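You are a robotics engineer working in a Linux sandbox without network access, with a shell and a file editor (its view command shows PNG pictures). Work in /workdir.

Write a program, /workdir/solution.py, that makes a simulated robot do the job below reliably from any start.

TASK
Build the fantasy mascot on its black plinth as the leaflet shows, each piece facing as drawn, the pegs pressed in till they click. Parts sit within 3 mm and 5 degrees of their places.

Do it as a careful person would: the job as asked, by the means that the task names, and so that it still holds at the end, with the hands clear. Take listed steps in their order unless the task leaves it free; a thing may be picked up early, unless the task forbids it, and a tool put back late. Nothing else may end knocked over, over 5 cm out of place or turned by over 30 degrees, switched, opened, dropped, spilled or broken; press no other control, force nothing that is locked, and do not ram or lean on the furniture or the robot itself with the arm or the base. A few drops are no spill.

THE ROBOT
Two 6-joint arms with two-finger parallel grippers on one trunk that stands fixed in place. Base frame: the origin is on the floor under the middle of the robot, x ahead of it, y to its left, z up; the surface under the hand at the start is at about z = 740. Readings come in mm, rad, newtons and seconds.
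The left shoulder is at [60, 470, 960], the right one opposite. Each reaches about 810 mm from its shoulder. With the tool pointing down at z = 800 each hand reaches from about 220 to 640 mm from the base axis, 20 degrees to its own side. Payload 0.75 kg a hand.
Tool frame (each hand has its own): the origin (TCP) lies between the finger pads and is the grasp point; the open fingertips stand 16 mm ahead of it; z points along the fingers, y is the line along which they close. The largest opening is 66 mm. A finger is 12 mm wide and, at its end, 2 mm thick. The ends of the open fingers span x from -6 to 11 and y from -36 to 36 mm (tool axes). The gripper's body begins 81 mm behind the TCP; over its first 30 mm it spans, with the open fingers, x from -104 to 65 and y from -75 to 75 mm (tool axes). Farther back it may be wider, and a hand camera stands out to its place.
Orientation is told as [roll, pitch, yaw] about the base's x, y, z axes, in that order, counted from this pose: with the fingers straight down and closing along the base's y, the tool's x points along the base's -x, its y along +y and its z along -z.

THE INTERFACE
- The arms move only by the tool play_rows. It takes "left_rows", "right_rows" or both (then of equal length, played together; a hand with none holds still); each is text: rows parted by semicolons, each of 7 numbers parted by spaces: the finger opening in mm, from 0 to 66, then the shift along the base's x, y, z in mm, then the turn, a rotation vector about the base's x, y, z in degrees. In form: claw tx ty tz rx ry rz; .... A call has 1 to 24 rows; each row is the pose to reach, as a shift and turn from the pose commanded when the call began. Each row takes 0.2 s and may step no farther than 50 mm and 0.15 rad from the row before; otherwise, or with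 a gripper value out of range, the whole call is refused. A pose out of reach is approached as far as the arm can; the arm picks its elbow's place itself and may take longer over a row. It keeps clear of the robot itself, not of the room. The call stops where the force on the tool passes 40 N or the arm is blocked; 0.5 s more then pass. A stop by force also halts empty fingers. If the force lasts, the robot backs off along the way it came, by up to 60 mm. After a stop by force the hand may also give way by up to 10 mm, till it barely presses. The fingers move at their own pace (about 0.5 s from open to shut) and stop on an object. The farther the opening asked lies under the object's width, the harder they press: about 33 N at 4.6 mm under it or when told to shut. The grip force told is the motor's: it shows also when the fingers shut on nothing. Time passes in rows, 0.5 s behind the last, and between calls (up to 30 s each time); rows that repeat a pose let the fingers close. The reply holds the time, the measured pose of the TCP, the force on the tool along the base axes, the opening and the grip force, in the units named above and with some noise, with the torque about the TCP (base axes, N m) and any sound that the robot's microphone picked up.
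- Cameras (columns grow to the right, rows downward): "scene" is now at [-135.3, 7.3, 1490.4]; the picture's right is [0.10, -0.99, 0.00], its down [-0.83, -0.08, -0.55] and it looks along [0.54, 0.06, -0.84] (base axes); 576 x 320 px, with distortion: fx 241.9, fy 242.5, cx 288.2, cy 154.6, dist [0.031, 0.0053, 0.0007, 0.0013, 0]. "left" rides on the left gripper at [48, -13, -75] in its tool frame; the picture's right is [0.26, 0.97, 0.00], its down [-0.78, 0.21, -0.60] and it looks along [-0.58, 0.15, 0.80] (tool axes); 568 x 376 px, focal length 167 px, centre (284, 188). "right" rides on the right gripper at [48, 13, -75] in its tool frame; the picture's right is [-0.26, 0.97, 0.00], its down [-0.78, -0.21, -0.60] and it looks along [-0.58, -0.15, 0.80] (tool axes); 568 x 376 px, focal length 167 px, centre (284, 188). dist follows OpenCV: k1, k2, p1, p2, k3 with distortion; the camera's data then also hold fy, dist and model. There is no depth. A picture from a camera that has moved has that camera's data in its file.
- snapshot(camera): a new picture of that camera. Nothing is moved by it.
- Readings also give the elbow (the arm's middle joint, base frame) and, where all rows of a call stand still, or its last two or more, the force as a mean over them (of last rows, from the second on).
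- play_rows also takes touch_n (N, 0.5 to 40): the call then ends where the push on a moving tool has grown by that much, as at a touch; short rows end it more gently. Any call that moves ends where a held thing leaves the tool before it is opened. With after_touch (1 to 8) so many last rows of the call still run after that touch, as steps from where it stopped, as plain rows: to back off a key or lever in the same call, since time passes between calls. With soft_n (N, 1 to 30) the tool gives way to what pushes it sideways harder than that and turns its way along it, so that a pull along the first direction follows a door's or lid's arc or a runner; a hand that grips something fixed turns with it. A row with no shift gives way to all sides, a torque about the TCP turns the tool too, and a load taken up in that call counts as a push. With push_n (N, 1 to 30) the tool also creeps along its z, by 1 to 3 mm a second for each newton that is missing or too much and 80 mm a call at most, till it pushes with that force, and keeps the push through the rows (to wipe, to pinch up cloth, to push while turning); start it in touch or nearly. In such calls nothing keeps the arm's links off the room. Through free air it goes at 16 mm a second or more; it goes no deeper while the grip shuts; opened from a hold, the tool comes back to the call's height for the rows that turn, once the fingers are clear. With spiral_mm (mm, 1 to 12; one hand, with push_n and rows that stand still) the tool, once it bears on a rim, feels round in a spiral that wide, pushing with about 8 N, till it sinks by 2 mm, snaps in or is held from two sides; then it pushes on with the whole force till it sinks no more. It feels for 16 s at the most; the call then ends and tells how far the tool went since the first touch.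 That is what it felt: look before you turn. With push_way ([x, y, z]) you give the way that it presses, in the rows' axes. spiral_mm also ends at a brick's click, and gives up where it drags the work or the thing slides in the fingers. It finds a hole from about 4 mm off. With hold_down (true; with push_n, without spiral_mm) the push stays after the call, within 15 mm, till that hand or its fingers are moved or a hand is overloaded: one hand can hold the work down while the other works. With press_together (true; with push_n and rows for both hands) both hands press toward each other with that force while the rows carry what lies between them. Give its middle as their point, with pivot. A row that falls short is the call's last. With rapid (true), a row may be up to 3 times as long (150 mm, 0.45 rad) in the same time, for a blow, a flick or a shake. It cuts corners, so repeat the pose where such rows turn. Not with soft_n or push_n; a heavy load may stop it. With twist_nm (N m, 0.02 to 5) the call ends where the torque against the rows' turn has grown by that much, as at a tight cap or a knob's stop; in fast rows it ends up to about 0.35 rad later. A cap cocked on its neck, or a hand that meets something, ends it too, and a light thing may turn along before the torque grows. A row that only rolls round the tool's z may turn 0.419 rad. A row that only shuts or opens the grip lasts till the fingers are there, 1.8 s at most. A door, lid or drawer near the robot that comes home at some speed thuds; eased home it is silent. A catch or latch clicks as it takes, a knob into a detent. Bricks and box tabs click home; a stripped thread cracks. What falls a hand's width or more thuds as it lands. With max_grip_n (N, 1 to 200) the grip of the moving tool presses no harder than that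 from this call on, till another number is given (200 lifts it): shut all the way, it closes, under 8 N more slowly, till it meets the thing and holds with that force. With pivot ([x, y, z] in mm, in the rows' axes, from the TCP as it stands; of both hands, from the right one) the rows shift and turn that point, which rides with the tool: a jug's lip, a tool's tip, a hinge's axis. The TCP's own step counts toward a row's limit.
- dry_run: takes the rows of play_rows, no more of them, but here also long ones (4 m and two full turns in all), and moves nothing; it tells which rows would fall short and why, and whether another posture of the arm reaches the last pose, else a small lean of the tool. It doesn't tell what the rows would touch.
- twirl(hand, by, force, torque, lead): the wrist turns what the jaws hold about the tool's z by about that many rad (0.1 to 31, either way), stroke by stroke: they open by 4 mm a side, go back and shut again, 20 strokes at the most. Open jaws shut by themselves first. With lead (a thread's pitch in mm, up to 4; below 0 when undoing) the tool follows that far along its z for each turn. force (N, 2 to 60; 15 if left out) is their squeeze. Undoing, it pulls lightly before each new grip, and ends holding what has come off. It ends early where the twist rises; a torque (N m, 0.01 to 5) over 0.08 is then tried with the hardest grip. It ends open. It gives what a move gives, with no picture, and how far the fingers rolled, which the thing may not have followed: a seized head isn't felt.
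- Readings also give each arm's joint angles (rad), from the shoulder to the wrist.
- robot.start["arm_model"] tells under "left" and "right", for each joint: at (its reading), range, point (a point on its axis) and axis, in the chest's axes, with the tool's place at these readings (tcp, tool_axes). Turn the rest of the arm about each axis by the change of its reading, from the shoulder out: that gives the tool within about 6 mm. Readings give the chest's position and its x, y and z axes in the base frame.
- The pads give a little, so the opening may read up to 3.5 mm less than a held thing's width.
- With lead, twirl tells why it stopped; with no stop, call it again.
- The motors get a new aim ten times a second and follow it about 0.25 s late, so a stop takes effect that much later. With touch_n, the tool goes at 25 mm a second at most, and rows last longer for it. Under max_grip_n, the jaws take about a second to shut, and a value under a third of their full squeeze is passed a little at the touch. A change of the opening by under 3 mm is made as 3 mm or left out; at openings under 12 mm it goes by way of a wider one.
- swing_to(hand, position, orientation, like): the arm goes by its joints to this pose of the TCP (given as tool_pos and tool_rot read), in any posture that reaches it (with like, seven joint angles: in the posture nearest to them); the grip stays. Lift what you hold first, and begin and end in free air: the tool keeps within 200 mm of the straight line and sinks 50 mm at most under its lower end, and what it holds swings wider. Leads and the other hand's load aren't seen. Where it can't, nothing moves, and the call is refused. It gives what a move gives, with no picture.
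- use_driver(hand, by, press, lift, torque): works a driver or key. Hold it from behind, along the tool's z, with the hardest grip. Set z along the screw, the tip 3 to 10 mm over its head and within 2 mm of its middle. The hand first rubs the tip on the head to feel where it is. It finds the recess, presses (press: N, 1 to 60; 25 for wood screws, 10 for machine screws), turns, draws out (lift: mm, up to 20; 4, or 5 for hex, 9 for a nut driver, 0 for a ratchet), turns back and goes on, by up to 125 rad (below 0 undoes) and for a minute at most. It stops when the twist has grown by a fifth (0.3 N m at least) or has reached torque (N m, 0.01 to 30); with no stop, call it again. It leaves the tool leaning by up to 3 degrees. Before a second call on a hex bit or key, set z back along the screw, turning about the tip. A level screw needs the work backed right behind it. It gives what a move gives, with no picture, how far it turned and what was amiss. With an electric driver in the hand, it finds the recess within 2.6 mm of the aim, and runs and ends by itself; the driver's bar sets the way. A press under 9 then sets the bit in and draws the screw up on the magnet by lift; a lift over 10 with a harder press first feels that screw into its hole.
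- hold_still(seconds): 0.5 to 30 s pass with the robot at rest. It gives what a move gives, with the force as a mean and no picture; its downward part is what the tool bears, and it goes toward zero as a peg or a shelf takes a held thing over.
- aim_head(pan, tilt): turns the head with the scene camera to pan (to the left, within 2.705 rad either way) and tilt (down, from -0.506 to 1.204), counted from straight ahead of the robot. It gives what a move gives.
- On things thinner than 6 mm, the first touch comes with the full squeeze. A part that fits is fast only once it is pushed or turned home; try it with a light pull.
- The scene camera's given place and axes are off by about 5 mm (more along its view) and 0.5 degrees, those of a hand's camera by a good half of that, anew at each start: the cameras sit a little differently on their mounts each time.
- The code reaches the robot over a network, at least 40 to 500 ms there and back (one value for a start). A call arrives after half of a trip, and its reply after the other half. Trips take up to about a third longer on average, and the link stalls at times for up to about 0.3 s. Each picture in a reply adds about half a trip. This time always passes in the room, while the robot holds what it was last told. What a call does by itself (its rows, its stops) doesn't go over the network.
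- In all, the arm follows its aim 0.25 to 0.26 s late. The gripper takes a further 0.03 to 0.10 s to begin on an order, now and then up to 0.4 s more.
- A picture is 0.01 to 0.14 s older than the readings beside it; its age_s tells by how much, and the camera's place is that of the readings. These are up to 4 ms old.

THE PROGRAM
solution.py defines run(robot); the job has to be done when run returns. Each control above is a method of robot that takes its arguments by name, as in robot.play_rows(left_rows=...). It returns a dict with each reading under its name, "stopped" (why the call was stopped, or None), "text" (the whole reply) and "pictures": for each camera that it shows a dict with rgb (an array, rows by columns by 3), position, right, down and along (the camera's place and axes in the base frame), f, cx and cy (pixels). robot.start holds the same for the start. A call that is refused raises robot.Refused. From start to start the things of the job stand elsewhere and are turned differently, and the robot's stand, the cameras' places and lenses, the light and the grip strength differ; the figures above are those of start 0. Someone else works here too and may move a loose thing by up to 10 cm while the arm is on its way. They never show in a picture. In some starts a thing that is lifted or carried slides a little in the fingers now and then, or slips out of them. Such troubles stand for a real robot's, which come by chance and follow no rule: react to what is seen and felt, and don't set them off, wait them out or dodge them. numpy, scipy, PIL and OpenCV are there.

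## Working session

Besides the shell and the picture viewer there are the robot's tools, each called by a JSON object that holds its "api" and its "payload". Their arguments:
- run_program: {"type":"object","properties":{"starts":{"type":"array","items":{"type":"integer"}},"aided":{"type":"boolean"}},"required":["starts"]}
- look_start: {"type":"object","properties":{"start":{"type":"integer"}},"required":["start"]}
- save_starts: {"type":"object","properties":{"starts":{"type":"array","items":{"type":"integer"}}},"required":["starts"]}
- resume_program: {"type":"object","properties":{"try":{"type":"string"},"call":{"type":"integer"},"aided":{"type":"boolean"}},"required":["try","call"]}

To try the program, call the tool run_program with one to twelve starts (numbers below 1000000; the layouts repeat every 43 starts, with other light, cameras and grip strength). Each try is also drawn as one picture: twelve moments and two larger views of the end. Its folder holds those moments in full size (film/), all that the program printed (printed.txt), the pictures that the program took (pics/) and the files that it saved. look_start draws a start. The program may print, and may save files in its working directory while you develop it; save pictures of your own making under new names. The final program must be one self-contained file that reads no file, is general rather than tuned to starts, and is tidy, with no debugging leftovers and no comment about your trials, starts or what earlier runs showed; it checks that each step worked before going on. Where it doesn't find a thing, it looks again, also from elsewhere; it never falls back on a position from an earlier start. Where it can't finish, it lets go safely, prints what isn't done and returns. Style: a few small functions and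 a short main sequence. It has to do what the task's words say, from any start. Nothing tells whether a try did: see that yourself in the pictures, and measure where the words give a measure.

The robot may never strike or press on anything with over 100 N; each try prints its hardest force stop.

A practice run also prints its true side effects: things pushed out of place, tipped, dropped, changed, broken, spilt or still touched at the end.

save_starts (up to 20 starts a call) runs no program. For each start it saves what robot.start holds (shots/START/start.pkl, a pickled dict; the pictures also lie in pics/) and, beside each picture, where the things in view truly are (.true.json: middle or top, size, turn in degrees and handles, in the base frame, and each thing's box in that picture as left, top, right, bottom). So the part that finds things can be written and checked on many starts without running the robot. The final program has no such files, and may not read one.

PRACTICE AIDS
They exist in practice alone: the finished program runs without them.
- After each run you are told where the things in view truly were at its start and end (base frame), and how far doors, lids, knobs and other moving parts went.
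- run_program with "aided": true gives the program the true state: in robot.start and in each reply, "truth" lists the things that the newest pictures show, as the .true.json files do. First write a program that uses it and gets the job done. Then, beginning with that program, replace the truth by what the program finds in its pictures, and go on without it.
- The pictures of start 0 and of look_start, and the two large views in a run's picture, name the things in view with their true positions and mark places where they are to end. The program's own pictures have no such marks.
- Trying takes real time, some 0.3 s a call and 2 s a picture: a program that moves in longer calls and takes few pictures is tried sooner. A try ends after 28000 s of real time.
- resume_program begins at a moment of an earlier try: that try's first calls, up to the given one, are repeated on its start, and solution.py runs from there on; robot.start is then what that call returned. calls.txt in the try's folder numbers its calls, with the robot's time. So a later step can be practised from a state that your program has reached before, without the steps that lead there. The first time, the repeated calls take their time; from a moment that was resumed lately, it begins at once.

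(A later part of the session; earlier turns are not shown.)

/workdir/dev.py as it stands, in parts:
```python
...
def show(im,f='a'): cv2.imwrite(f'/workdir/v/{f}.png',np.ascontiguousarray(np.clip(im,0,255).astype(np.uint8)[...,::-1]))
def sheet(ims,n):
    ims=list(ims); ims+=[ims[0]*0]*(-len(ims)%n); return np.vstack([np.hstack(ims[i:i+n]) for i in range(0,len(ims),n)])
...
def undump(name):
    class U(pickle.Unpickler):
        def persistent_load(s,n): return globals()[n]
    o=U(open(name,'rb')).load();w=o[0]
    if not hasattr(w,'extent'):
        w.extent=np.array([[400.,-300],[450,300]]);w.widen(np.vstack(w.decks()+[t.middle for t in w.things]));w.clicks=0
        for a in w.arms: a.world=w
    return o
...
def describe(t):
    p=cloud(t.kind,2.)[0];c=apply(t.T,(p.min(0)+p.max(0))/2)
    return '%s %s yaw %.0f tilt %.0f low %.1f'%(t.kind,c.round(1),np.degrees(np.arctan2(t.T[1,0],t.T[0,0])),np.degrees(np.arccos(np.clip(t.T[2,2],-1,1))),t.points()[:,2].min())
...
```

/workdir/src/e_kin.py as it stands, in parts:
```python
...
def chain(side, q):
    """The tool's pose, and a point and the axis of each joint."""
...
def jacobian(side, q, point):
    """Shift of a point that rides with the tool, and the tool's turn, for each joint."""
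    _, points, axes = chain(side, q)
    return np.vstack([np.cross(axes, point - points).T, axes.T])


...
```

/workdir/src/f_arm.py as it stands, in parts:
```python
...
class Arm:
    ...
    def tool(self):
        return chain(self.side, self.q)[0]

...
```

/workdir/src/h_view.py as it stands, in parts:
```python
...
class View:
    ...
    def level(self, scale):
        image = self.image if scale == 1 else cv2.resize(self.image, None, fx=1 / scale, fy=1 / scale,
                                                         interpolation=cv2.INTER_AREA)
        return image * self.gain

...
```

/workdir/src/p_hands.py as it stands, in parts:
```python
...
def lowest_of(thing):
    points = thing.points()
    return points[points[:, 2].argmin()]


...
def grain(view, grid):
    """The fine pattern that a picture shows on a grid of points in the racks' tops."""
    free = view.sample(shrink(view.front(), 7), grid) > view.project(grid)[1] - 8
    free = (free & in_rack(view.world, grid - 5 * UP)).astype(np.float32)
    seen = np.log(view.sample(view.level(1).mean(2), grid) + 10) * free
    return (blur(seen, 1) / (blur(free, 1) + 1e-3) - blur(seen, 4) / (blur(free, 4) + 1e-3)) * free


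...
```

```bash
cd /workdir; ./lg 040_start0 700 2000 "TRUTH|TROUBLE|ONE|TWO|P2|SEAT|snap|CUT" 90 210 | sed -E "s/\('(front leg| hind leg)[^)]*\),? ?//g; s/array//g"
```

```text
[719 90] SEAT front leg clicks 0 True [0.5 -0.1 1. ] mm [0.9 -0.2 -1. ] deg [-43.5 -17.1 1. ]
[747 92] TEXT 421 play_rows ['heard: snap']
[752 92] SEAT front leg clicks 1 True [0.8 -0.8 -0.7] mm [-0.3 -0.8 0.6] deg [-43.2 -17.8 -0.7]
[752 92] TRUTH legs clicks 4 [('scot body', [329.0, 87.0, 773.0], [740.0, 806.0], 0), (' hind leg'
[818 107] TRUTH held clicks 4 [('scot body', [462.0, -18.0, 855.0], [822.0, 889.0], 1), (' hind le
[824 108] SEAT body clicks 0 True [0.4 -0.9 -0.8] mm [0.1 -0.3 -0.3] deg [0.9 -0.9 86.3]
[824 109] TRUTH loose clicks 4 [('scot body', [462.0, -18.0, 853.0], [820.0, 886.0], 0), (' hind l
[846 110] ONE (0, 0) right cost 0.1 at [1. -1. 44.] z [-0.13 0.18 -0.98] y [-0.75 0.63 0.21] w 0 p 0 wedge 0.00
[853 110] P2 5 4 [(([0.1, -0.5, 0.5]), ([-5.8, -7. , 0. ]))]
[854 110] P2 10 4 [(([-0.3, -0.8, -1.1]), ([4.5, 5.7, 9.1]))]
[856 110] P2 14 4 [(([-0.4, -0.8, -1.2]), ([5.4, 7.3, 13.6]))]
[857 110] P2 18 4 [(([-0.6, -0.9, -1.3]), ([-4.6, -5.9, 11.2]))]
[858 110] P2 22 4 [(([-0.5, -0.9, -1.2]), ([-3.8, -4.6, 15.8]))]
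[859 110] P2 26 4 [(([-0.5, -0.9, -1.2]), ([0.8, 0.4, 21.6]))]
[860 110] P2 30 4 [(([-0.6, -0.9, -1.3]), ([-7.3, -8. , 21.5]))]
[862 110] P2 34 4 [(([-0.5, -0.9, -1.4]), ([9.9, 12.2, 33.1]))]
[863 110] P2 38 4 [(([-0.5, 0.1, 0.1]), ([-0.9, 0.1, -0.1]))]
[864 110] TRUTH loaded clicks 4 [('scot body', [462.0, -19.0, 853.0], [820.0, 886.0], 0), (' hind 
[867 110] TRUTH one (0, 0) clicks 4 [('scot body', [462.0, -19.0, 853.0], [820.0, 886.0], 0), (' h
[888 111] ONE (-54, 0) left cost 0.0 at [-54. -0. 37.] z [0.07 0.05 -1. ] y [1. -0.06 0.07] w 0 p 0 wedge 0.00
[896 111] P2 5 4 [(([0.6, -0.6, -1.9]), ([9.1, -9.4, 5.3]))]
[897 111] P2 10 4 [(([-0.4, 0.8, -2.1]), ([-4.1, 5. , -0.4]))]
[898 111] P2 14 4 [(([-0.6, 1.2, -2.4]), ([11. , -10.1, 13.2]))]
[900 111] P2 18 4 [(([-0.6, 1.5, -2.9]), ([4.2, -4.2, 16.9]))]
[901 111] P2 22 4 [(([-0.6, 1.8, -3. ]), ([8.7, -7.8, 19.8]))]
[902 111] P2 26 4 [(([-0.6, 1.9, -3.2]), ([4. , -2.9, 24.6]))]
[903 111] P2 30 4 [(([-0.7, 2.9, -3.3]), ([-2.8, 4.3, 25. ]))]
[905 111] P2 34 4 [(([-0.7, 2.9, -3.4]), ([-2.6, 2.8, 29. ]))]
[906 111] P2 38 4 [(([-0.8, 3.6, -3.3]), ([-8.3, 9.9, 30.5]))]
[906 111] TRUTH loaded clicks 4 [('scot body', [462.0, -17.0, 855.0], [818.0, 892.0], 3), (' hind 
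[909 111] TRUTH one (-54, 0) clicks 4 [('scot body', [462.0, -18.0, 853.0], [820.0, 886.0], 0), ('
[934 113] ONE (56, 0) right cost 0.0 at [56. -0. 40.] z [-0.01 0.07 -1. ] y [0.97 -0.26 -0.02] w 0 p 0 wedge 0.00
[942 113] P2 5 4 [(([-0.6, -0.5, -0.7]), ([-2.8, -3. , 0.9]))]
[944 113] P2 10 4 [(([-0.7, -0.6, -1.7]), ([3. , 2.9, 8.5]))]
[945 113] P2 14 4 [(([-0.8, -0.9, -1.7]), ([-2.3, -2.6, 9.7]))]
[946 113] P2 18 4 [(([-1. , -1.4, -1.8]), ([-3. , -3.4, 11.4]))]
[947 113] P2 22 4 [(([-1. , -1.4, -1.9]), ([-6.1, -5.4, 16.4]))]
[948 113] P2 26 4 [(([-1. , -1.5, -1.9]), ([-5.4, -4.5, 20.3]))]
[950 113] P2 30 4 [(([-1. , -1.5, -1.9]), ([3.5, 3.8, 27.7]))]
[951 113] P2 34 4 [(([-1. , -1.5, -1.9]), ([3.9, 3.7, 31.1]))]
[952 113] P2 38 4 [(([-0.9, -1.1, -1.9]), ([3.7, 3. , 3. ]))]
[954 113] TRUTH loaded clicks 4 [('scot body', [462.0, -18.0, 853.0], [820.0, 886.0], 0), (' hind 
[957 113] TRUTH one (56, 0) clicks 4 [('scot body', [462.0, -18.0, 853.0], [820.0, 886.0], 0), (' 
[968 114] TWO (-56, 0) (-36, 0) 1.5070042584922505 [0.606 0.055 -0.794] [-0.63 -0.065 -0.774]
[987 114] P2 5 4 [(([-2.6, 1.3, -4.1]), ([-3.6, 3.4, 1.8])), (([-2.1, -0.1, -0.1]), ([1.2, 0.3, 3.2]))]
[988 114] P2 10 4 [(([-2.6, 0.8, -4.8]), ([-0.2, -0.8, 7. ])), (([-2. , 0.6, -0.5]), ([0.3, 1.8, 8.2]))]
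[990 114] P2 14 4 [(([-2.6, 0.9, -5. ]), ([1.2, -2.5, 9.9])), (([-3.6, 0.1, -0.7]), ([-8.6, -5.6, 10.1]))]
[991 114] P2 18 4 [(([-2.5, 1.1, -5.2]), ([-4.4, 1.4, 13.1])), (([-3.5, -0. , -0.9]), ([-3.1, -2. , 15.5]))]
[992 114] P2 22 4 [(([-2.4, 1.1, -5.3]), ([3. , -3.8, 18.7])), (([-3.4, 0.1, -1. ]), ([2.3, 2.6, 19.8]))]
[993 114] P2 26 4 [(([-2.3, 0.8, -5.7]), ([0.1, -1.5, 20.6])), (([-5.3, -0.1, -1.2]), ([-6.9, -4.6, 21.3]))]
[994 114] P2 30 4 [(([-2. , 1. , -5.8]), ([6.3, -7.3, 23.9])), (([-5.4, 0.4, -1.2]), ([0.2, 0.9, 26. ]))]
[995 114] P2 34 4 [(([-2.1, 1. , -6. ]), ([2.5, -3.2, 28.7])), (([-5.6, 0.7, -1.3]), ([-5.2, -3.6, 30. ]))]
[996 114] P2 38 4 [(([-2.4, 1.1, -6.1]), ([-3.8, 0.8, 29. ])), (([-5.8, 0.9, -1.2]), ([-12.3, -7.7, 30.8]))]
[996 114] TRUTH loaded clicks 4 [('scot body', [462.0, -18.0, 853.0], [820.0, 886.0], 0), (' hind 
[1001 114] TRUTH two clicks 4 [('scot body', [462.0, -18.0, 853.0], [820.0, 886.0], 0), (' hind le
[1008 114] TWO (34, 0) (54, 0) 1.508434650042449 [0.638 -0.088 -0.765] [-0.589 0.085 -0.804]
[1029 115] P2 5 4 [(([0.9, 2.3, -3.5]), ([-3.9, 4.2, 1.3])), (([-0. , -0.5, -0. ]), ([2.8, 2.1, 3. ]))]
[1030 115] P2 10 4 [(([1. , 3.2, -4.8]), ([-3.4, 3.4, 6.6])), (([-2.1, -2.6, -4.1]), ([1.4, 1. , 4.5]))]
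[1032 115] P2 14 4 [(([1.2, 3.2, -4.9]), ([-2.5, 1.3, 10.1])), (([-2.3, -2.7, -4.3]), ([3.1, 3. , 9.1]))]
[1032 115] P2 18 4 [(([1.3, 3.1, -5. ]), ([10. , -9.8, 16.4])), (([-2.3, -2.7, -4.5]), ([-2.1, -1.4, 13.9]))]
[1034 115] P2 22 4 [(([1.5, 3.3, -5.1]), ([4. , -5.2, 18.5])), (([-2.4, -2.6, -4.6]), ([-0.8, 0.1, 16.9]))]
[1035 115] P2 26 4 [(([1.5, 3.1, -5.2]), ([5.7, -6.9, 22.9])), (([-2.4, -2.8, -5.1]), ([2.7, 3.3, 19.8]))]
[1036 115] P2 30 4 [(([1.4, 3.4, -5.4]), ([-7.8, 3.4, 21.3])), (([-2.6, -2.8, -5.1]), ([-1.9, -0.8, 23.9]))]
[1037 115] P2 34 4 [(([1.7, 3.2, -5.6]), ([7.3, -8.2, 29.8])), (([-2.5, -2.9, -5.2]), ([6. , 5.1, 27.1]))]
[1038 115] P2 38 4 [(([1.7, 3.5, -5.7]), ([-7. , 1.7, 27.9])), (([-2.5, -2.7, -5.3]), ([8.1, 6.1, 35. ]))]
[1038 115] TRUTH loaded clicks 4 [('scot body', [461.0, -18.0, 853.0], [820.0, 886.0], 0), (' hind
[1043 115] TRUTH two clicks 4 [('scot body', [461.0, -18.0, 853.0], [820.0, 886.0], 0), (' hind le
[1052 115] TWO (-20, 0) (20, 0) 1.5098457121739008 [0.588 0.101 -0.803] [-0.633 -0.058 -0.772]
[1071 115] P2 5 4 [(([-0.4, 1.4, -3. ]), ([-0.3, 0. , 2.8])), (([0.5, -2.1, -2.2]), ([-5. , -3.1, 1.1]))]
[1072 115] P2 10 4 [(([-0.6, 1.6, -3.7]), ([5.3, -4.5, 8. ])), (([0.1, -3.3, -3.7]), ([-0.3, -1.1, 6.1]))]
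[1073 115] P2 14 4 [(([-0.4, 1.7, -4. ]), ([1.3, -1.5, 11.7])), (([0.3, -3.8, -4.1]), ([4.6, 2.7, 12.6]))]
[1074 115] P2 18 4 [(([-0.4, 1.8, -4.2]), ([-0.2, -0.9, 14.1])), (([0.4, -3.7, -4.2]), ([5.7, 2.7, 15.5]))]
[1075 115] P2 22 4 [(([-0.6, 1.7, -4.1]), ([5.9, -5.1, 19.9])), (([0.4, -4.5, -4.8]), ([5. , 2.1, 18. ]))]
[1076 115] P2 26 4 [(([-0.6, 1.8, -4.3]), ([0. , -0.9, 20.5])), (([0.3, -4.5, -4.8]), ([8.1, 6. , 22.5]))]
[1077 115] P2 30 4 [(([-0.6, 1.9, -4.4]), ([9.5, -10.8, 26.4])), (([0.3, -4.5, -4.8]), ([11.3, 6.5, 27.8]))]
[1078 115] P2 34 4 [(([-1.2, 2.8, -4.6]), ([-4.3, 2.9, 26.8])), (([0.2, -4.5, -4.7]), ([7.5, 5.3, 28.7]))]
[1080 115] P2 38 4 [(([0.6, 7.4, -8.1]), ([9.7, -8.3, 36.6])), (([0.5, -4.6, -4.9]), ([5.7, 4.2, 34.4]))]
[1080 115] TRUTH loaded clicks 4 [('scot body', [461.0, -18.0, 853.0], [820.0, 886.0], 0), (' hind
[1084 115] TRUTH two clicks 4 [('scot body', [461.0, -18.0, 853.0], [820.0, 886.0], 0), (' hind le
[1092 117] SEAT body clicks 0 True [-4. 0.8 0.6] mm [2.4 2.9 0.3] deg [-3.5 0.8 87.7]
[1113 118] TRUTH lifted clicks 4 [('scot body', [459.0, -19.0, 856.0], [822.0, 890.0], 1), (' hind
[1124 118] TRUTH end clicks 4 [('scot body', [460.0, -19.0, 853.0], [820.0, 886.0], 0), (' hind le
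```

```bash
cd /workdir
cat src/d_compare.py src/h_view.py
```

```text
# ---------------------------------------------------------------- comparing models with pictures


def blur(image, sigma):
    return cv2.GaussianBlur(image, (0, 0), sigma, borderType=cv2.BORDER_REPLICATE)


def grow(image, size):
    return cv2.dilate(image, np.ones((size, size)))


def shrink(image, size):
    return cv2.erode(image, np.ones((size, size)))


def splat(points, normals, f, centre, shape):
    """Sparse matrix that spreads the visible points over the pixels, and which points these are."""
    h, w = shape
    z = np.maximum(points[:, 2], 1)
    area = -np.einsum('ij,ij->i', points, normals) * f * f / z ** 3
    u, v = points[:, 0] / z * f + centre[0], points[:, 1] / z * f + centre[1]
    i = np.flatnonzero((area > 0) & (z > 10) & (u > 0) & (u < w - 1) & (v > 0) & (v < h - 1))
    pixel = (v[i] + .5).astype(int) * w + (u[i] + .5).astype(int)
    nearest = np.full(h * w, 1e9, np.float32)
    np.minimum.at(nearest, pixel, z[i])
    i = i[z[i] < nearest[pixel] + 1.5 + 3 * z[i] / f]
    (a, u), (b, v) = np.modf(u[i]), np.modf(v[i])
    shares = np.stack([(1 - a) * (1 - b), a * (1 - b), (1 - a) * b, a * b], 1) * area[i, None]
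    pixels = (v * w + u).astype(np.int32)[:, None] + np.array([0, 1, w, w + 1], np.int32)
    return csc_matrix((shares.ravel(), pixels.ravel(), np.arange(len(i) + 1) * 4), (h * w, len(i))), i


def render(model, points, normals, f, centre, shape):
    """Colours, cover, depth and normals of a model."""
    spread, i = splat(points, normals, f, centre, shape)
    sums = spread @ np.c_[model[2][i], unit(normals[i]), points[i, 2], np.ones(len(i), np.float32)]
    sums = sums.reshape(*shape, 8).astype(np.float32)
    cover = np.minimum(sums[..., 7], 1)
    cover[shrink((cover > .3).astype(np.uint8), 3) > 0] = 1
    means = sums[..., :6] / (sums[..., 7:] + 1e-6)
    depth = np.maximum(blur(sums[..., 6], 1.5) / (blur(sums[..., 7], 1.5) + 1e-9), 10)
    return means[..., :3] * cover[..., None], cover, depth, means[..., 3:]


def shaded(colours, normals, seen, inside):
    """The model's colours, lit from the side that suits the picture."""
    terms = np.dstack([normals, np.ones(inside.shape, np.float32)])
    A = (colours[inside, :, None] * terms[inside, None]).reshape(-1, 4)
    ridge = np.diag([.01, .01, .01, 1e-6]) * (A[:, 3] @ A[:, 3] + 1)
    shade = terms @ np.linalg.solve(A.T @ A + ridge, A.T @ seen[inside].ravel()).astype(np.float32)
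    return colours * np.maximum(shade / (np.median(shade[inside]) + 1e-3), .3)[..., None]


def backdrop(image, cover):
    """What lies behind a piece, carried in from the dull pixels round it."""
    top = image.max(2)
    trust = (grow(cover, 3) < .05) * (.01 + np.exp(-((top - image.min(2)) / (top + 10) / .35) ** 2))
    both = np.dstack([image * trust[..., None], trust]).astype(np.float32)
    both = blur(both, 1.5) + .01 * blur(both, 4)
    return both[..., :3] / (both[..., 3:] + 1e-12)


def light(colours, seen, trust):
    """The model's colours in the shading and the colour cast of the picture."""
    shade = blur((seen * colours).sum(2) * trust, 3) / (blur((colours ** 2).sum(2) * trust, 3) + 1e-3)
    inside = trust > .5
    usual = max(np.median(shade[inside]), .25)
    lit = np.clip(shade, .4 * usual, 2 * usual)[..., None] * colours
    a, b = lit[inside], seen[inside]
    ridge = np.eye(3) * (a * a).sum() * .015
    return lit @ np.linalg.solve(a.T @ a + ridge, a.T @ b + ridge).astype(np.float32)


def pattern_match(expected, seen, inside):
    """Correlation of the fine pattern of two pictures within an area."""
    both = np.dstack([expected, seen, np.ones_like(inside)]) * inside[..., None]
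    smooth = blur(both, 2.5)
    fine = (both - smooth * (inside / (smooth[..., 6] + 1e-3))[..., None]).reshape(-1, 7)
    a, b = fine[:, :3].ravel(), fine[:, 3:6].ravel()
    return a @ b / np.sqrt((a @ a) * (b @ b) + 1e-3)


def compare(view, front, model, T, scale, outline=True):
    """Normal equations for a step of the pose T (in the camera's frame), the misfit and the pixel count."""
    R, place = T[:3, :3].astype(np.float32), T[:3, 3].astype(np.float32)
    points = model[0] @ R.T + place
    image = view.level(scale)
    front = front[scale // 2::scale, scale // 2::scale]
    f, centre = view.f / scale, view.centre / scale - .5
    uv = points[::7, :2] / np.maximum(points[::7, 2:], 10) * f + centre
    low = np.maximum(uv.min(0).astype(int) - 6, 0)
    high = np.minimum(uv.max(0).astype(int) + 7, image.shape[1::-1])
    if (high - low).min() < 10:
        return None
    window = np.s_[low[1]:high[1], low[0]:high[0]]
    image, front, centre = image[window], front[window], centre - low
    colours, cover, depth, normals = render(model, points, model[1] @ R.T, f, centre, front.shape)
    gaudy = grow(vivid(image) * (front < 1e4) * (cover < .3), 5) > 0
    free = (front > depth - 1.5) & (outline & ~gaudy | (shrink(cover, 3 if outline else 5) > .99))
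    free[:3] = free[-3:] = free[:, :3] = free[:, -3:] = False
    if (cover * free > .9).sum() < 15:
        return None
    behind = backdrop(image, cover)
    colours = shaded(colours, normals, image, cover * free > .9)
    colours, cover, image = blur(colours, .7), blur(cover, .7), blur(image, .7)
    behind *= (1 - cover)[..., None]
    expected = light(colours, image - behind, cover * free) + behind
    level = blur(expected.mean(2), 2)[..., None] + 20
    residual = (image - expected) / level
    y, x = np.nonzero((cover > .03) & free)
    error = blur((residual ** 2).sum(2) * free, 1)[y, x]
    usual = np.median(error) + 2e-3
    trust = .35 / np.sqrt(usual + error / 3)
    gx, gy = (cv2.Sobel(expected + image, -1, *d, ksize=1)[y, x] / 4 / level[y, x] for d in ((1, 0), (0, 1)))
    ray = np.c_[(x - centre[0]) / f, (y - centre[1]) / f, np.ones(len(x))]
    z = depth[y, x]
    slope = np.stack([gx, gy, -gx * ray[:, :1] - gy * ray[:, 1:2]], 2) * (f / z * trust)[:, None, None] @ R
    J = -np.concatenate([slope, np.cross(((ray * z[:, None] - place) @ R)[:, None], slope)], 2).reshape(-1, 6)
    r = (residual[y, x] * trust[:, None]).ravel()
    if getattr(view, 'hook', 0): return view.hook(locals())  # DEV
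    inside = ((cover > .9) & free).astype(np.float32)
    view.old = np.sqrt(np.minimum(error, 1).mean())  # DEV
    return J.T @ J, J.T @ r, 1 - pattern_match(expected / level, image / level, inside), inside.sum()
# ---------------------------------------------------------------- pictures

Fit = namedtuple('Fit', 'misfit pixels covariance frames')


class View:
    """A picture with the table's colour made grey, and the camera's pose."""

    def __init__(self, world, name, picture):
        self.world, self.f = world, picture['f']
        self.centre = np.array([picture['cx'], picture['cy']])
        self.image = picture['rgb']
        axes = Rotation.from_matrix(np.array([picture[k] for k in ('right', 'down', 'along')]).T).as_matrix()
        self.C = pose(axes, picture['position'])
        self.arm = next((arm for arm in world.arms if arm.name == name), None)
        if self.arm:
            self.arm.note_pose(self.C @ inv(lens(self.arm.side)))
            self.reading = self.arm.reading
            self.hands = [(arm, arm.reading, arm.opening) for arm in world.arms]
            self.recalibrate()
        else:
            K = np.array([[self.f, 0, self.centre[0]], [0, picture.get('fy', self.f), self.centre[1]], [0, 0, 1]])
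            self.image = cv2.undistort(self.image, K, np.array(picture.get('dist', np.zeros(5))))
        pixels = self.image[:150:3, ::3].reshape(-1, 3).astype(float)
        top = pixels.max(1)
        dull = (top - pixels.min(1) < .3 * top) & (top > 70) & (top < 245)
        greys = world.greys[name]
        if len(greys) < 15 and (dull.mean() > .3 or not greys):
            greys.append(np.median(pixels[dull], 0))
        self.gain = (150 / np.median(greys, 0)).astype(np.float32)

    def recalibrate(self):
        self.tool = chain(self.arm.side, self.reading + self.arm.offset)[0]
        self.C = self.tool @ self.arm.lens

    @lru_cache(maxsize=16)
    def level(self, scale):
        image = self.image if scale == 1 else cv2.resize(self.image, None, fx=1 / scale, fy=1 / scale,
                                                         interpolation=cv2.INTER_AREA)
        return image * self.gain

    def project(self, points):
        """Pixel places and depths of points in the base frame."""
        X = apply(inv(self.C), points)
        return X[..., :2] / np.maximum(X[..., 2:], 3) * self.f + self.centre - .5, X[..., 2]

    def sample(self, image, points, outside=0):
        """An image's values where a 2D array of points shows."""
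        uv = self.project(points)[0].astype(np.float32)
        return cv2.remap(image, uv, None, cv2.INTER_LINEAR, borderValue=[outside] * 4)

    def fill(self, image, corners, value):
        """Paints where the convex solid with these corners shows."""
        uv, depth = self.project(corners)
        if depth.max() > 5:
            cv2.fillConvexPoly(image, cv2.convexHull(np.clip(uv, -9000, 9000).round().astype(np.int32)), float(value))

    def front(self, without=()):
        """For each pixel, the depth of the nearest thing that is known to be there."""
        front = np.full(self.image.shape[:2], 1e4, np.float32)
        solids = []
        for arm, reading, opening in self.hands if self.arm else ():
            tool = chain(arm.side, reading + arm.offset)[0]
            solids += [apply(tool, solid) for solid in hand_solids(opening)[:-3 if arm is self.arm else None]]
        for depth, solid in sorted(((self.project(s)[1].mean(), s) for s in solids), key=lambda pair: -pair[0]):
            if depth > 0:
                self.fill(front, solid, depth - 4)
        rows, columns = np.ogrid[:front.shape[0], :front.shape[1]]
        a, b, c = self.C[2, :3]
        fall = -(a * (columns + .5 - self.centre[0]) + b * (rows + .5 - self.centre[1])) / self.f - c
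        decks = np.zeros(front.shape, np.uint8)
        for corners in self.world.decks():
            self.fill(decks, corners, 1)
        depth = (self.C[2, 3] - DECK + 2) / np.maximum(fall, 1e-3)
        front = np.where(decks > 0, np.minimum(front, depth), front).astype(np.float32)
        if self.arm:
            front[self.blacks() > 0] = 0
        for thing in self.world.things[1:]:
            if thing not in without:
                self.cover(front, thing)
        return front

    def blacks(self):
        """Where large black things other than the plinth show: parts of the robot."""
        red, green, blue = cv2.split(blur(self.level(1), 1))
        top = cv2.max(cv2.max(red, green), blue)
        black = ((top < 62) & (top - cv2.min(cv2.min(red, green), blue) < 14)).astype(np.uint8)
        self.fill(black, apply(self.world.plinth.T, box((-150, 150), (-100, 100), (0, -22))), 0)
        return grow(shrink(black, 13), 9)

    def step(self, thing, pixels):
        """The spacing of a model's points at which they lie about so many pixels apart."""
        depth = np.sort(self.project(apply(thing.T, cloud(thing.kind, 4.)[0][::9]))[1])
        depth = max(depth[len(depth) // 5], 45)
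        return float(2 ** (np.round(2 * np.log2(depth / self.f * pixels)) / 2))

    def cover(self, front, thing):
        h, w = front.shape
        uv, depth = self.project(thing.points(4.))
        if not ((depth > 10) & (np.abs(uv - [w / 2, h / 2]) < [w / 2, h / 2]).all(1)).any():
            return
        uv, depth = self.project(thing.points(min(self.step(thing, 2), 4.)))
        u, v = uv.round().astype(int).T
        i = (depth > 10) & (u >= 0) & (u < w) & (v >= 0) & (v < h)
        nearest = np.full(h * w, 1e4, np.float32)
        np.minimum.at(nearest, v[i] * w + u[i], depth[i])
        np.minimum(front, shrink(nearest.reshape(h, w), 4), out=front)


def snapshot(world, name):
    return View(world, name, world.robot.snapshot(camera=name)['pictures'][name])


def doubt_depth(kind, T, H, g):
    """Normal equations for the pose T that allow for an error of the distance, as one picture tells it poorly."""
    ray = np.r_[apply(T, middle_of(kind)) @ T[:3, :3], 0, 0, 0] * .6 / length_of(kind)
    along = H @ ray / (1 + ray @ H @ ray)
    return H - np.outer(along, H @ ray), g - along * (ray @ g)


def fit(groups, views, spread, grains=(2, 2, 1, 1, 1), sway=(1., .005), hidden=None):
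    """Moves groups of things, each as one, till they match the views.

    spread (mm, rad) tells for each group how far off it may be, sway the same for the cameras;
    grains are the sizes of a pixel, round by round.
    Returns for each group its misfit and the information on its pose, taken at its first thing.
    """
    n = len(groups)
    frames = [group[0].T @ shift(*middle_of(group[0].kind)) for group in groups]
    priors = block_diag(*[weight(*s) for s in spread], *[weight(*s) for s in np.broadcast_to(sway, (len(views), 2))])
    fronts = {(view, thing): hidden[v] if hidden else view.front([thing])
              for v, view in enumerate(views) for group in groups for thing in group}
    total, cameras = np.zeros(len(priors)), [view.C for view in views]
    for grain in grains:
        H, g, sums = priors.copy(), -priors @ total, np.zeros((n, 2))
        for (k, group), (v, view) in product(enumerate(groups), enumerate(views)):
            for thing in group:
                T = inv(cameras[v]) @ thing.T
                level = int(np.clip(grain * view.f / max(apply(T, middle_of(thing.kind))[2], 40) + .3, 1, 4))
                model = cloud(thing.kind, view.step(thing, .65 * level))
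                found = compare(view, fronts[view, thing], model, T, level, thing.kind != 'plinth')
                if found:
                    J = np.zeros((6, len(priors)))
                    J[:, 6 * k:6 * k + 6] = adjoint(inv(thing.T) @ frames[k])
                    J[:, 6 * (n + v):6 * (n + v) + 6] = -adjoint(inv(T))
                    normal, pull = doubt_depth(thing.kind, T, *found[:2])
                    H, g = H + J.T @ normal @ J, g + J.T @ pull
                    sums[k] += found[2] * found[3], found[3]
        step = 1.3 * np.linalg.solve(H, g)
        total += step
        moves = step_pose(step.reshape(-1, 6))
        for k, group in enumerate(groups):
            for thing in group:
                thing.T = frames[k] @ moves[k] @ inv(frames[k]) @ thing.T
            frames[k] = frames[k] @ moves[k]
        cameras = [C @ move for C, move in zip(cameras, moves[n:])]
    return Fit(np.where(sums[:, 1] > 0, sums[:, 0] / np.maximum(sums[:, 1], 1), 1), sums[:, 1], inv(H), frames)
```

```bash
cd /workdir; ./lg 039_start32 871 2300 "PLAN|TROUBLE|DRAW|match|SEAT|shut" 75 170 | sed -E "s/\['fill', 'place', //"
```

```text
[871 240] SEAT body clicks 0 True [-0.5 -0.5 -1.9] mm [0.1 -0.4 -0.4] deg [-0. -0.5 85.2]
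[871 248] PLAN spine (27.5, 0, 39.6) right 0 cost 1.1 at [-2. 0. 20.] z [-0.87 0. -0.5 ] y [0. -1. -0.] w 8 p 9 wedge 0.10 spine [393.7 -285.3 766.7] yaw -90 tilt 0 low 7
[894 250] match spine [0.244] [111.] [-0.2 -0. 0.7] mm [0.1 -0.1 -0.4] deg
[894 250] wide match [0.222] [148. 113.] [-0.8 0.1 0.1] mm [-1.1 -3.3 -4.1] deg
[894 250] TROUBLE 438 the spine is not where it was 'fetch', 'pick', 'come_to']
[912 251] match spine [0.189] [510.] [1.1 0.3 0.4] mm [-0.1 0.8 -0.1] deg
[912 253] PLAN spine (27.5, 0, 39.6) left 0 cost 3.4 at [3. -0. 21.] z [0.9 0.26 -0.35] y [-0.24 0.97 0.09] w 9 p 10 wedge 0.05 spine [395.4 -153.6 767.3] yaw -91 tilt 0 
[918 253] match spine [0.245] [486.] [0.4 1.3 2.3] mm [0.8 -1. 0.2] deg
[924 253] shut spine 7.0 [8.827]
[928 253] DRAW 0.06547241 456 [-7.3 -0.9 -5.2] mm [0.3 1. -0.3] deg [7.9 -14.7 -15.6]
[934 253] TROUBLE 459 the spine sticks in the rack 'fetch', 'pick', 'draw_out']
[950 255] match spine [0.209] [356.] [-2.9 -1.3 -2. ] mm [-0. 1.3 3.9] deg
[950 257] PLAN spine (27.5, 0, 39.6) right 0 cost 3.6 at [2. 0. 18.] z [-0.5 0. -0.87] y [0. 1. 0.] w 9 p 9 wedge 0.08 spine [393.3 -327.6 767.2] yaw 90 tilt 0 low 745.2
[956 257] match spine [0.129] [119.] [-0. -2.1 0.5] mm [0.4 0.2 0.5] deg
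[956 257] wide match [0.136] [127. 115.] [0.4 -1.8 1.8] mm [1. -0.4 1. ] deg
[956 257] TROUBLE 469 the spine is not where it was 'fetch', 'pick', 'come_to']
[970 258] match spine [0.164] [511.] [0.5 -3.2 0.3] mm [-0.9 1.4 -0.5] deg
[970 268] PLAN spine (27.5, 0, 39.6) left 0 cost 6.0 at [6. 0. 19.] z [0.87 -0. -0.5 ] y [0. 1. 0.] w 8 p 9 wedge 0.03 spine [394.6 -153.7 770.2] yaw -86 tilt 1 low 748.2
[985 268] match spine [0.136] [385.] [0.2 0.7 -0.7] mm [0.3 -1.9 1. ] deg
[992 268] shut spine 7.0 [7.781]
[996 268] DRAW 0.881609 488 [1.1 -0.8 -4.1] mm [0.2 1.7 -0.6] deg [13.7 -18.6 -14.2]
[998 268] match spine [0.4] [824.] [1.8 0.8 -1.4] mm [0.2 -3. -0.1] deg
[998 269] wide match [0.411] [787. 775.] [3.8 1.1 -1.9] mm [-0. -2.9 -0.4] deg
[1004 269] TROUBLE 495 the arm was stopped 'insert', 'travel', 'follow']
[1021 269] TROUBLE 508 the spine slipped out of the fingers 'insert', 'travel', 'follow', 'check_hold']
[1042 285] PLAN spine (27.5, 0, 39.6) right 0 cost 6.2 at [-4. 0. 11.] z [-0.71 0. -0.71] y [0. -1. -0.] w 8 p 9 wedge -0.05 spine [404.7 -127.4 769. ] yaw -92 tilt 0 low
[1060 285] match spine [0.512] [324.] [-0.3 -0.1 -0.8] mm [0.5 0.1 -0.2] deg
[1060 285] wide match [0.44] [307. 312.] [-2.5 0.2 -2.7] mm [-0.4 -3.6 -1.9] deg
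[1072 285] shut spine 4.8 [8.491]
[1074 285] match spine [0.226] [847.] [2. 0.4 -0. ] mm [0.1 3.7 -2.5] deg
[1101 301] match body [1.137] [62034.] [-0.1 -0.2 0. ] mm [0. -0. -0.3] deg
[1101 312] wide match [0.925] [54175. 54892.] [-11.8 10.1 1.1] mm [-0.5 -0.6 2.1] deg
[1133 321] match body [1.146] [76754.] [-0.2 0.1 0.4] mm [0. 0. -0.3] deg
[1133 335] wide match [0.145] [62324. 62325.] [-16.5 10.3 0.3] mm [-0.2 0.3 4.5] deg
[1216 344] SEAT spine clicks 0 True [-0. 0.1 1.3] mm [0.2 -0.6 -1.3] deg [27.5 0.1 40.9]
[1234 345] match spine [0.177] [375.] [-0.1 -0.5 0.2] mm [0.2 -0.2 0.2] deg
[1244 345] shut spine 12.5 [13.68]
[1244 345] match spine [0.201] [535.] [-0.8 -0.5 -1. ] mm [2.4 0.2 0.5] deg
[1255 346] SEAT spine clicks 1 True [-0.1 0.1 -0.1] mm [0.5 -0.4 -0.3] deg [27.4 0.1 39.5]
[1255 357] PLAN spine (-10.5, 0, 37.4) right 0 cost 1.2 at [-2. 0. 20.] z [-0.83 0. -0.56] y [0. -1. -0.] w 8 p 9 wedge 0.10 spine [394. -286.5 767.1] yaw -90 tilt 1 low 
[1270 357] match spine [1.047] [189.] [-0.2 1.3 -0.8] mm [-0.9 0.7 -0.1] deg
[1270 357] wide match [0.527] [120. 138.] [-6.1 3.8 -2.3] mm [3.7 1.8 1.9] deg
[1270 357] TROUBLE 611 the spine is not where it was 'fetch', 'pick', 'come_to']
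[1289 359] match spine [1.204] [483.] [1.2 -0.1 -0.8] mm [-3.6 -3.7 -1.1] deg
[1289 359] wide match [0.527] [427. 380.] [18.7 0.4 1. ] mm [-5.7 -24.4 -2.4] deg
[1297 369] PLAN spine (-10.5, 0, 37.4) right 0 cost 4.7 at [4. 0. 19.] z [-0.71 0. -0.71] y [0. 1. 0.] w 9 p 9 wedge 0.05 spine [395. -194.6 767.8] yaw 90 tilt 0 low 745.
[1312 369] match spine [1.33] [139.] [-0.4 0.1 -0.2] mm [-0.5 0.2 0.1] deg
[1312 370] wide match [0.976] [97. 108.] [-15.2 -4.7 -2.2] mm [-7.6 14.3 -5.9] deg
[1312 370] TROUBLE 629 the spine is not where it was 'fetch', 'pick', 'come_to']
[1326 371] match spine [1.401] [592.] [-0.1 1. -0. ] mm [-5.3 -3. 1.9] deg
[1326 372] wide match [1.271] [458. 607.] [-8.8 0.7 1.9] mm [10.1 -4.7 12.6] deg
[1333 390] PLAN spine (-10.5, 0, 37.4) right 0 cost 7.4 at [1. -0. 18.] z [-0.68 0.18 -0.71] y [-0.26 -0.97 0. ] w 9 p 10 wedge 0.09 spine [396.2 -301.3 768. ] yaw 87 til
[1356 390] match spine [0.239] [277.] [-1.1 0.1 -0.8] mm [0.1 -0.3 -1.2] deg
[1365 390] shut spine 8.3 [9.346]
[1370 390] DRAW 0.31572136 654 [-13.2 -1.6 -15. ] mm [0.1 -0.1 -0.9] deg [8.7 7.4 -10.2]
[1375 390] TROUBLE 657 the spine sticks in the rack 'fetch', 'pick', 'draw_out']
[1388 392] match spine [0.185] [626.] [1. 0.1 -0.7] mm [-0.5 0.1 -0.4] deg
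[1388 409] PLAN spine (-10.5, 0, 37.4) right 2 cost 8.0 at [5. 0. 18.] z [0.63 -0. -0.78] y [0. 1. -0.] w 8 p 9 wedge 0.04 spine [396.3 -326.9 767.5] yaw 90 tilt 1 low 74
[1412 409] match spine [0.875] [338.] [-0.2 0.1 -0.5] mm [1. 0.2 -0.6] deg
[1412 410] wide match [1.069] [436. 423.] [-6.6 1.6 2.6] mm [-8.6 7.8 7.6] deg
[1412 410] TROUBLE 668 the spine is not where it was 'fetch', 'pick', 'come_to']
[1425 411] match spine [1.144] [629.] [0.8 -2.7 -1.5] mm [-3.6 -5.2 1.3] deg
[1425 412] wide match [1.094] [484. 415.] [8.7 -8. -7.6] mm [6.7 -11.4 -15.5] deg
[1432 430] PLAN spine (-10.5, 0, 37.4) right 0 cost 8.5 at [-0. 0. 14.] z [-0.71 0. -0.71] y [0. 1. -0.] w 9 p 9 wedge -0.01 spine [398.4 -258.8 767.4] yaw -94 tilt 2 low
[1453 430] match spine [0.195] [153.] [-1.4 -0.2 0.3] mm [-0.4 0.1 -0.6] deg
[1463 430] shut spine 8.0 [8.954]
[1467 430] DRAW 0.80665773 695 [17. -0.2 -15.8] mm [0.2 -0.1 -0.2] deg [7.2 1.2 -7.6]
[1468 430] match spine [0.141] [211.] [-0.4 -0.6 -0.6] mm [-2.2 -0.5 -1.1] deg
[1519 443] match spine [0.406] [539.] [-0.3 1.1 -0. ] mm [-0.2 2. -0.7] deg
[1519 444] wide match [0.717] [419. 645.] [2.6 -4.5 1.5] mm [-2.2 -8.8 7.1] deg
[1557 449] SEAT spine clicks 1 True [-0.5 -0. -0.3] mm [0.3 1.1 -1.3] deg [-11. -0. 37.1]
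[1557 462] PLAN spine (-29.5, 0, 34.6) right 0 cost 1.8 at [-2. 0. 20.] z [-0.83 0. -0.56] y [0. -1. -0.] w 8 p 9 wedge 0.10 spine [394.7 -299.5 767.9] yaw 85 tilt 0 low 
[1575 462] match spine [0.205] [291.] [-2. 0.7 -0.5] mm [0.2 -0.5 -1.4] deg
[1584 462] shut spine 8.0 [8.188]
[1588 462] DRAW 0.47128683 753 [-18.1 0.2 -13.8] mm [0.2 0.1 0. ] deg [8. 6.7 -6. ]
```

```bash
cd /workdir; cat > t.py <<'E'
from dev import *
w,b,a,g=undump('runs/039_start32/draw_488.pkl')
w2,b2,a2,g2=undump('runs/039_start32/draw_456.pkl')
print(describe(w.plinth),[r.round(0).tolist() for r in w.racks])
for x in (w,w2): print(x.arms[0].q,x.arms[0].tool.round(2), x.arms[0].opening)
w3,M,V=undump('runs/039_start32/trouble_495.pkl')
for m in M[-9:]: print(m[0],m[-1],chain(1,m[1][0])[0][:3,3].round(1),chain(1,m[1][-1])[0][:3,3].round(1),'got',chain(1,m[3])[0][:3,3].round(1),(m[3]-m[1][-1]).round(3))
show(sheet([np.clip(v.level(1)*1.2,0,255) for v in (b,a,b2,a2)],2))
E
python3 t.py
```

```text
plinth [520.6  44.2 759.4] yaw -105 tilt 0 low 759.0 [[[428.0, 392.0, 762.0], [430.0, 181.0, 762.0], [570.0, 182.0, 762.0], [568.0, 393.0, 762.0]], [[365.0, -128.0, 762.0], [364.0, -349.0, 762.0], [585.0, -350.0, 762.0], [586.0, -129.0, 762.0]]]
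[ 0.95   1.086  1.037  1.498  0.461 -1.777] [[  -0.04    1.      0.07  393.77]
 [   0.5     0.08   -0.86 -148.69]
 [  -0.87   -0.     -0.5   790.19]
 [   0.      0.      0.      1.  ]] 6.7
[ 0.996  1.04   1.225  2.4    0.426 -2.656] [[   0.      0.97    0.25  393.02]
 [   0.36    0.23   -0.9  -146.21]
 [  -0.93    0.09   -0.35  799.07]
 [   0.      0.      0.      1.  ]] 6.7
left 986.4 [ 391.5 -115.6  810.9] [ 394.2 -142.9  793.7] got [ 393.8 -144.2  795.6] [ 0.002 -0.002 -0.003 -0.008 -0.003  0.006]
left 987.8 [ 393.8 -144.2  795.6] [ 394.2 -142.9  793.7] got [ 395.2 -143.3  795.9] [-0.001 -0.002 -0.003 -0.002  0.001  0.003]
left 989.1 [ 395.2 -143.3  795.9] [ 394.2 -142.9  793.7] got [ 394.8 -143.   794.2] [-0.001  0.    -0.001  0.001  0.    -0.005]
left 991.0 [ 394.8 -143.   794.2] [ 394.9 -151.7  788.9] got [ 396.1 -151.9  788.9] [-0.     0.002 -0.003  0.002 -0.004 -0.004]
left 996.2 [ 395.  -152.5  789.3] [ 394.9 -152.8  811.4] got [ 393.4 -148.8  790. ] [-0.001  0.032 -0.006 -0.016 -0.001  0.013]
left 997.7 [ 393.8 -148.7  790.2] [ 393.8 -148.7  800.2] got [ 392.1 -146.7  790. ] [-0.     0.015 -0.002 -0.01   0.002  0.008]
left 999.4 [ 392.3 -146.5  790.6] [508.7   3.9 939.9] got [ 395.3 -143.4  796. ] [ 0.378  0.107  0.319  0.425 -0.755 -0.232]
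left 1001.3 [ 393.6 -144.1  795.5] [ 392.3 -146.5  790.6] got [ 395.3 -147.   795.1] [-0.004 -0.002 -0.003  0.021  0.004 -0.012]
left 1003.0 [ 395.3 -147.   795.1] [508.7   3.9 939.9] got [ 394.9 -147.8  797. ] [ 0.394  0.102  0.331  0.481 -0.803 -0.262]
```

View /workdir/v/a.png

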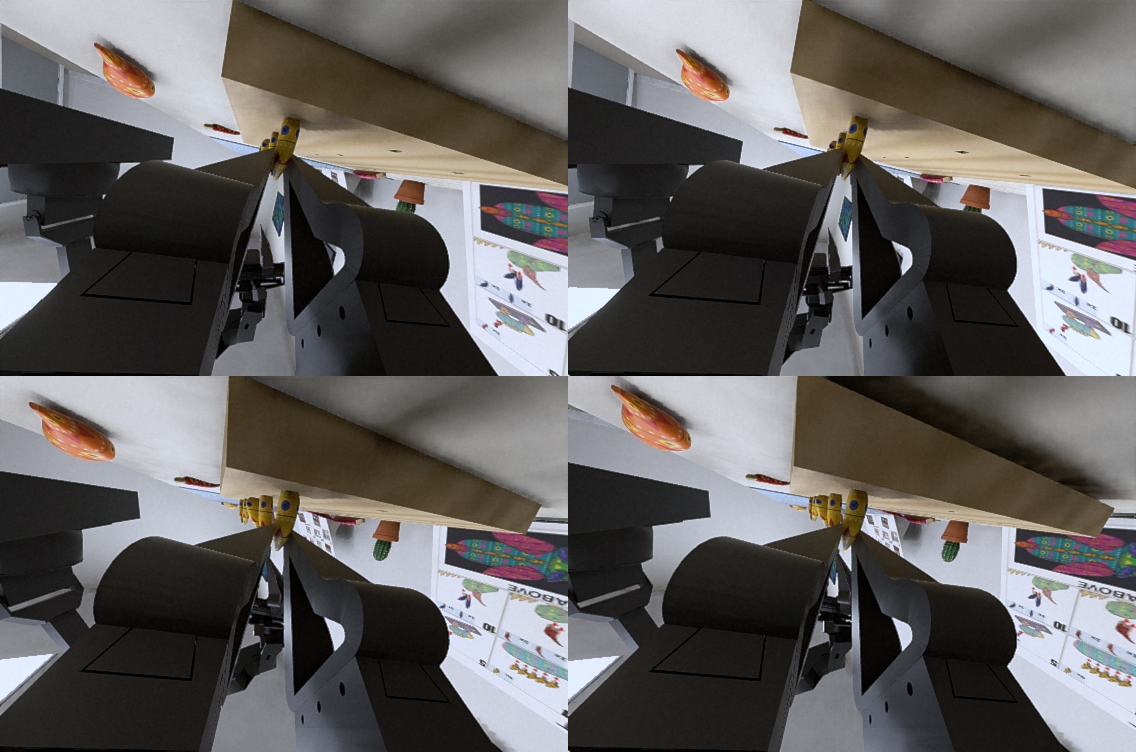

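```bash
cd /workdir; cat > t.py <<'E'
from dev import *
ims=[]
for n in (654,753):
    w,b,a,g=undump('runs/039_start32/draw_%d.pkl'%n)
    ims+=[np.clip(v.level(1)*1.2,0,255)[:260,84:484] for v in (b,a)]
show(sheet(ims,2))
import glob
for f in sorted(glob.glob('runs/039_*/draw_*.pkl')):
    w,b,a,g=undump(f);arm=b.arm;q=b.reading+arm.offset
    J=jacobian(arm.side,q,b.tool[:3,3])[:3];C=J@np.diag(1/STIFFNESS)@J.T/1000;K=np.linalg.inv(C)
    t=arm.load
    print(f[5:],arm.name,'rise',(a.tool[:3,3]-b.tool[:3,3]).round(1),'low now',lowest_of(t)[2].round(1),'Czz %.2f Kz'%C[2,2],K[2].round(2),'lik %.2f'%cv2.matchTemplate(grain(a,g),grain(b,g)[4:-4,4:-4],cv2.TM_CCORR_NORMED).max())
E
python3 t.py
```

```text
039_start0/draw_469.pkl right rise [ 1.5  0.9 22.4] low now 772.2 Czz 0.65 Kz [-0.58 -0.41  1.99] lik 0.53
039_start0/draw_508.pkl right rise [-0.8 -0.1 20.2] low now 770.0 Czz 0.99 Kz [-0.97 -1.12  1.91] lik 0.37
039_start0/draw_545.pkl right rise [ 1.2  0.9 21.3] low now 770.1 Czz 0.55 Kz [-1.32 -0.8   3.34] lik 0.94
039_start0/draw_587.pkl right rise [ 1.3  1.1 21. ] low now 770.0 Czz 0.77 Kz [-0.44 -0.26  1.53] lik 0.84
039_start0/draw_627.pkl right rise [-1.9 -0.2 20.2] low now 769.0 Czz 0.50 Kz [-0.88 -0.23  2.74] lik 0.68
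039_start32/draw_456.pkl left rise [-2.9  1.8  8.3] low now 757.8 Czz 2.70 Kz [-1.91  3.6   1.75] lik 0.11
039_start32/draw_488.pkl left rise [-1.9  3.9  0.5] low now 748.8 Czz 2.50 Kz [-1.26  2.48  1.34] lik 0.83
039_start32/draw_654.pkl right rise [-1.   1.2 19.7] low now 765.4 Czz 0.77 Kz [-0.35 -0.1   1.42] lik 0.30
039_start32/draw_695.pkl right rise [ 0.4 -0.6 23.5] low now 769.1 Czz 0.80 Kz [-1.05 -0.9   2.21] lik 0.81
039_start32/draw_753.pkl right rise [ 0.4  0.4 22.7] low now 768.4 Czz 0.83 Kz [-0.37 -0.11  1.34] lik 0.34
039_start32/draw_841.pkl right rise [-0.  -0.4 29.1] low now 769.8 Czz 1.01 Kz [-0.4  -0.28  1.17] lik 0.38
039_start32/draw_909.pkl right rise [-0.5 -0.9 22.2] low now 770.3 Czz 0.95 Kz [-0.33 -0.29  1.2 ] lik 0.62
```

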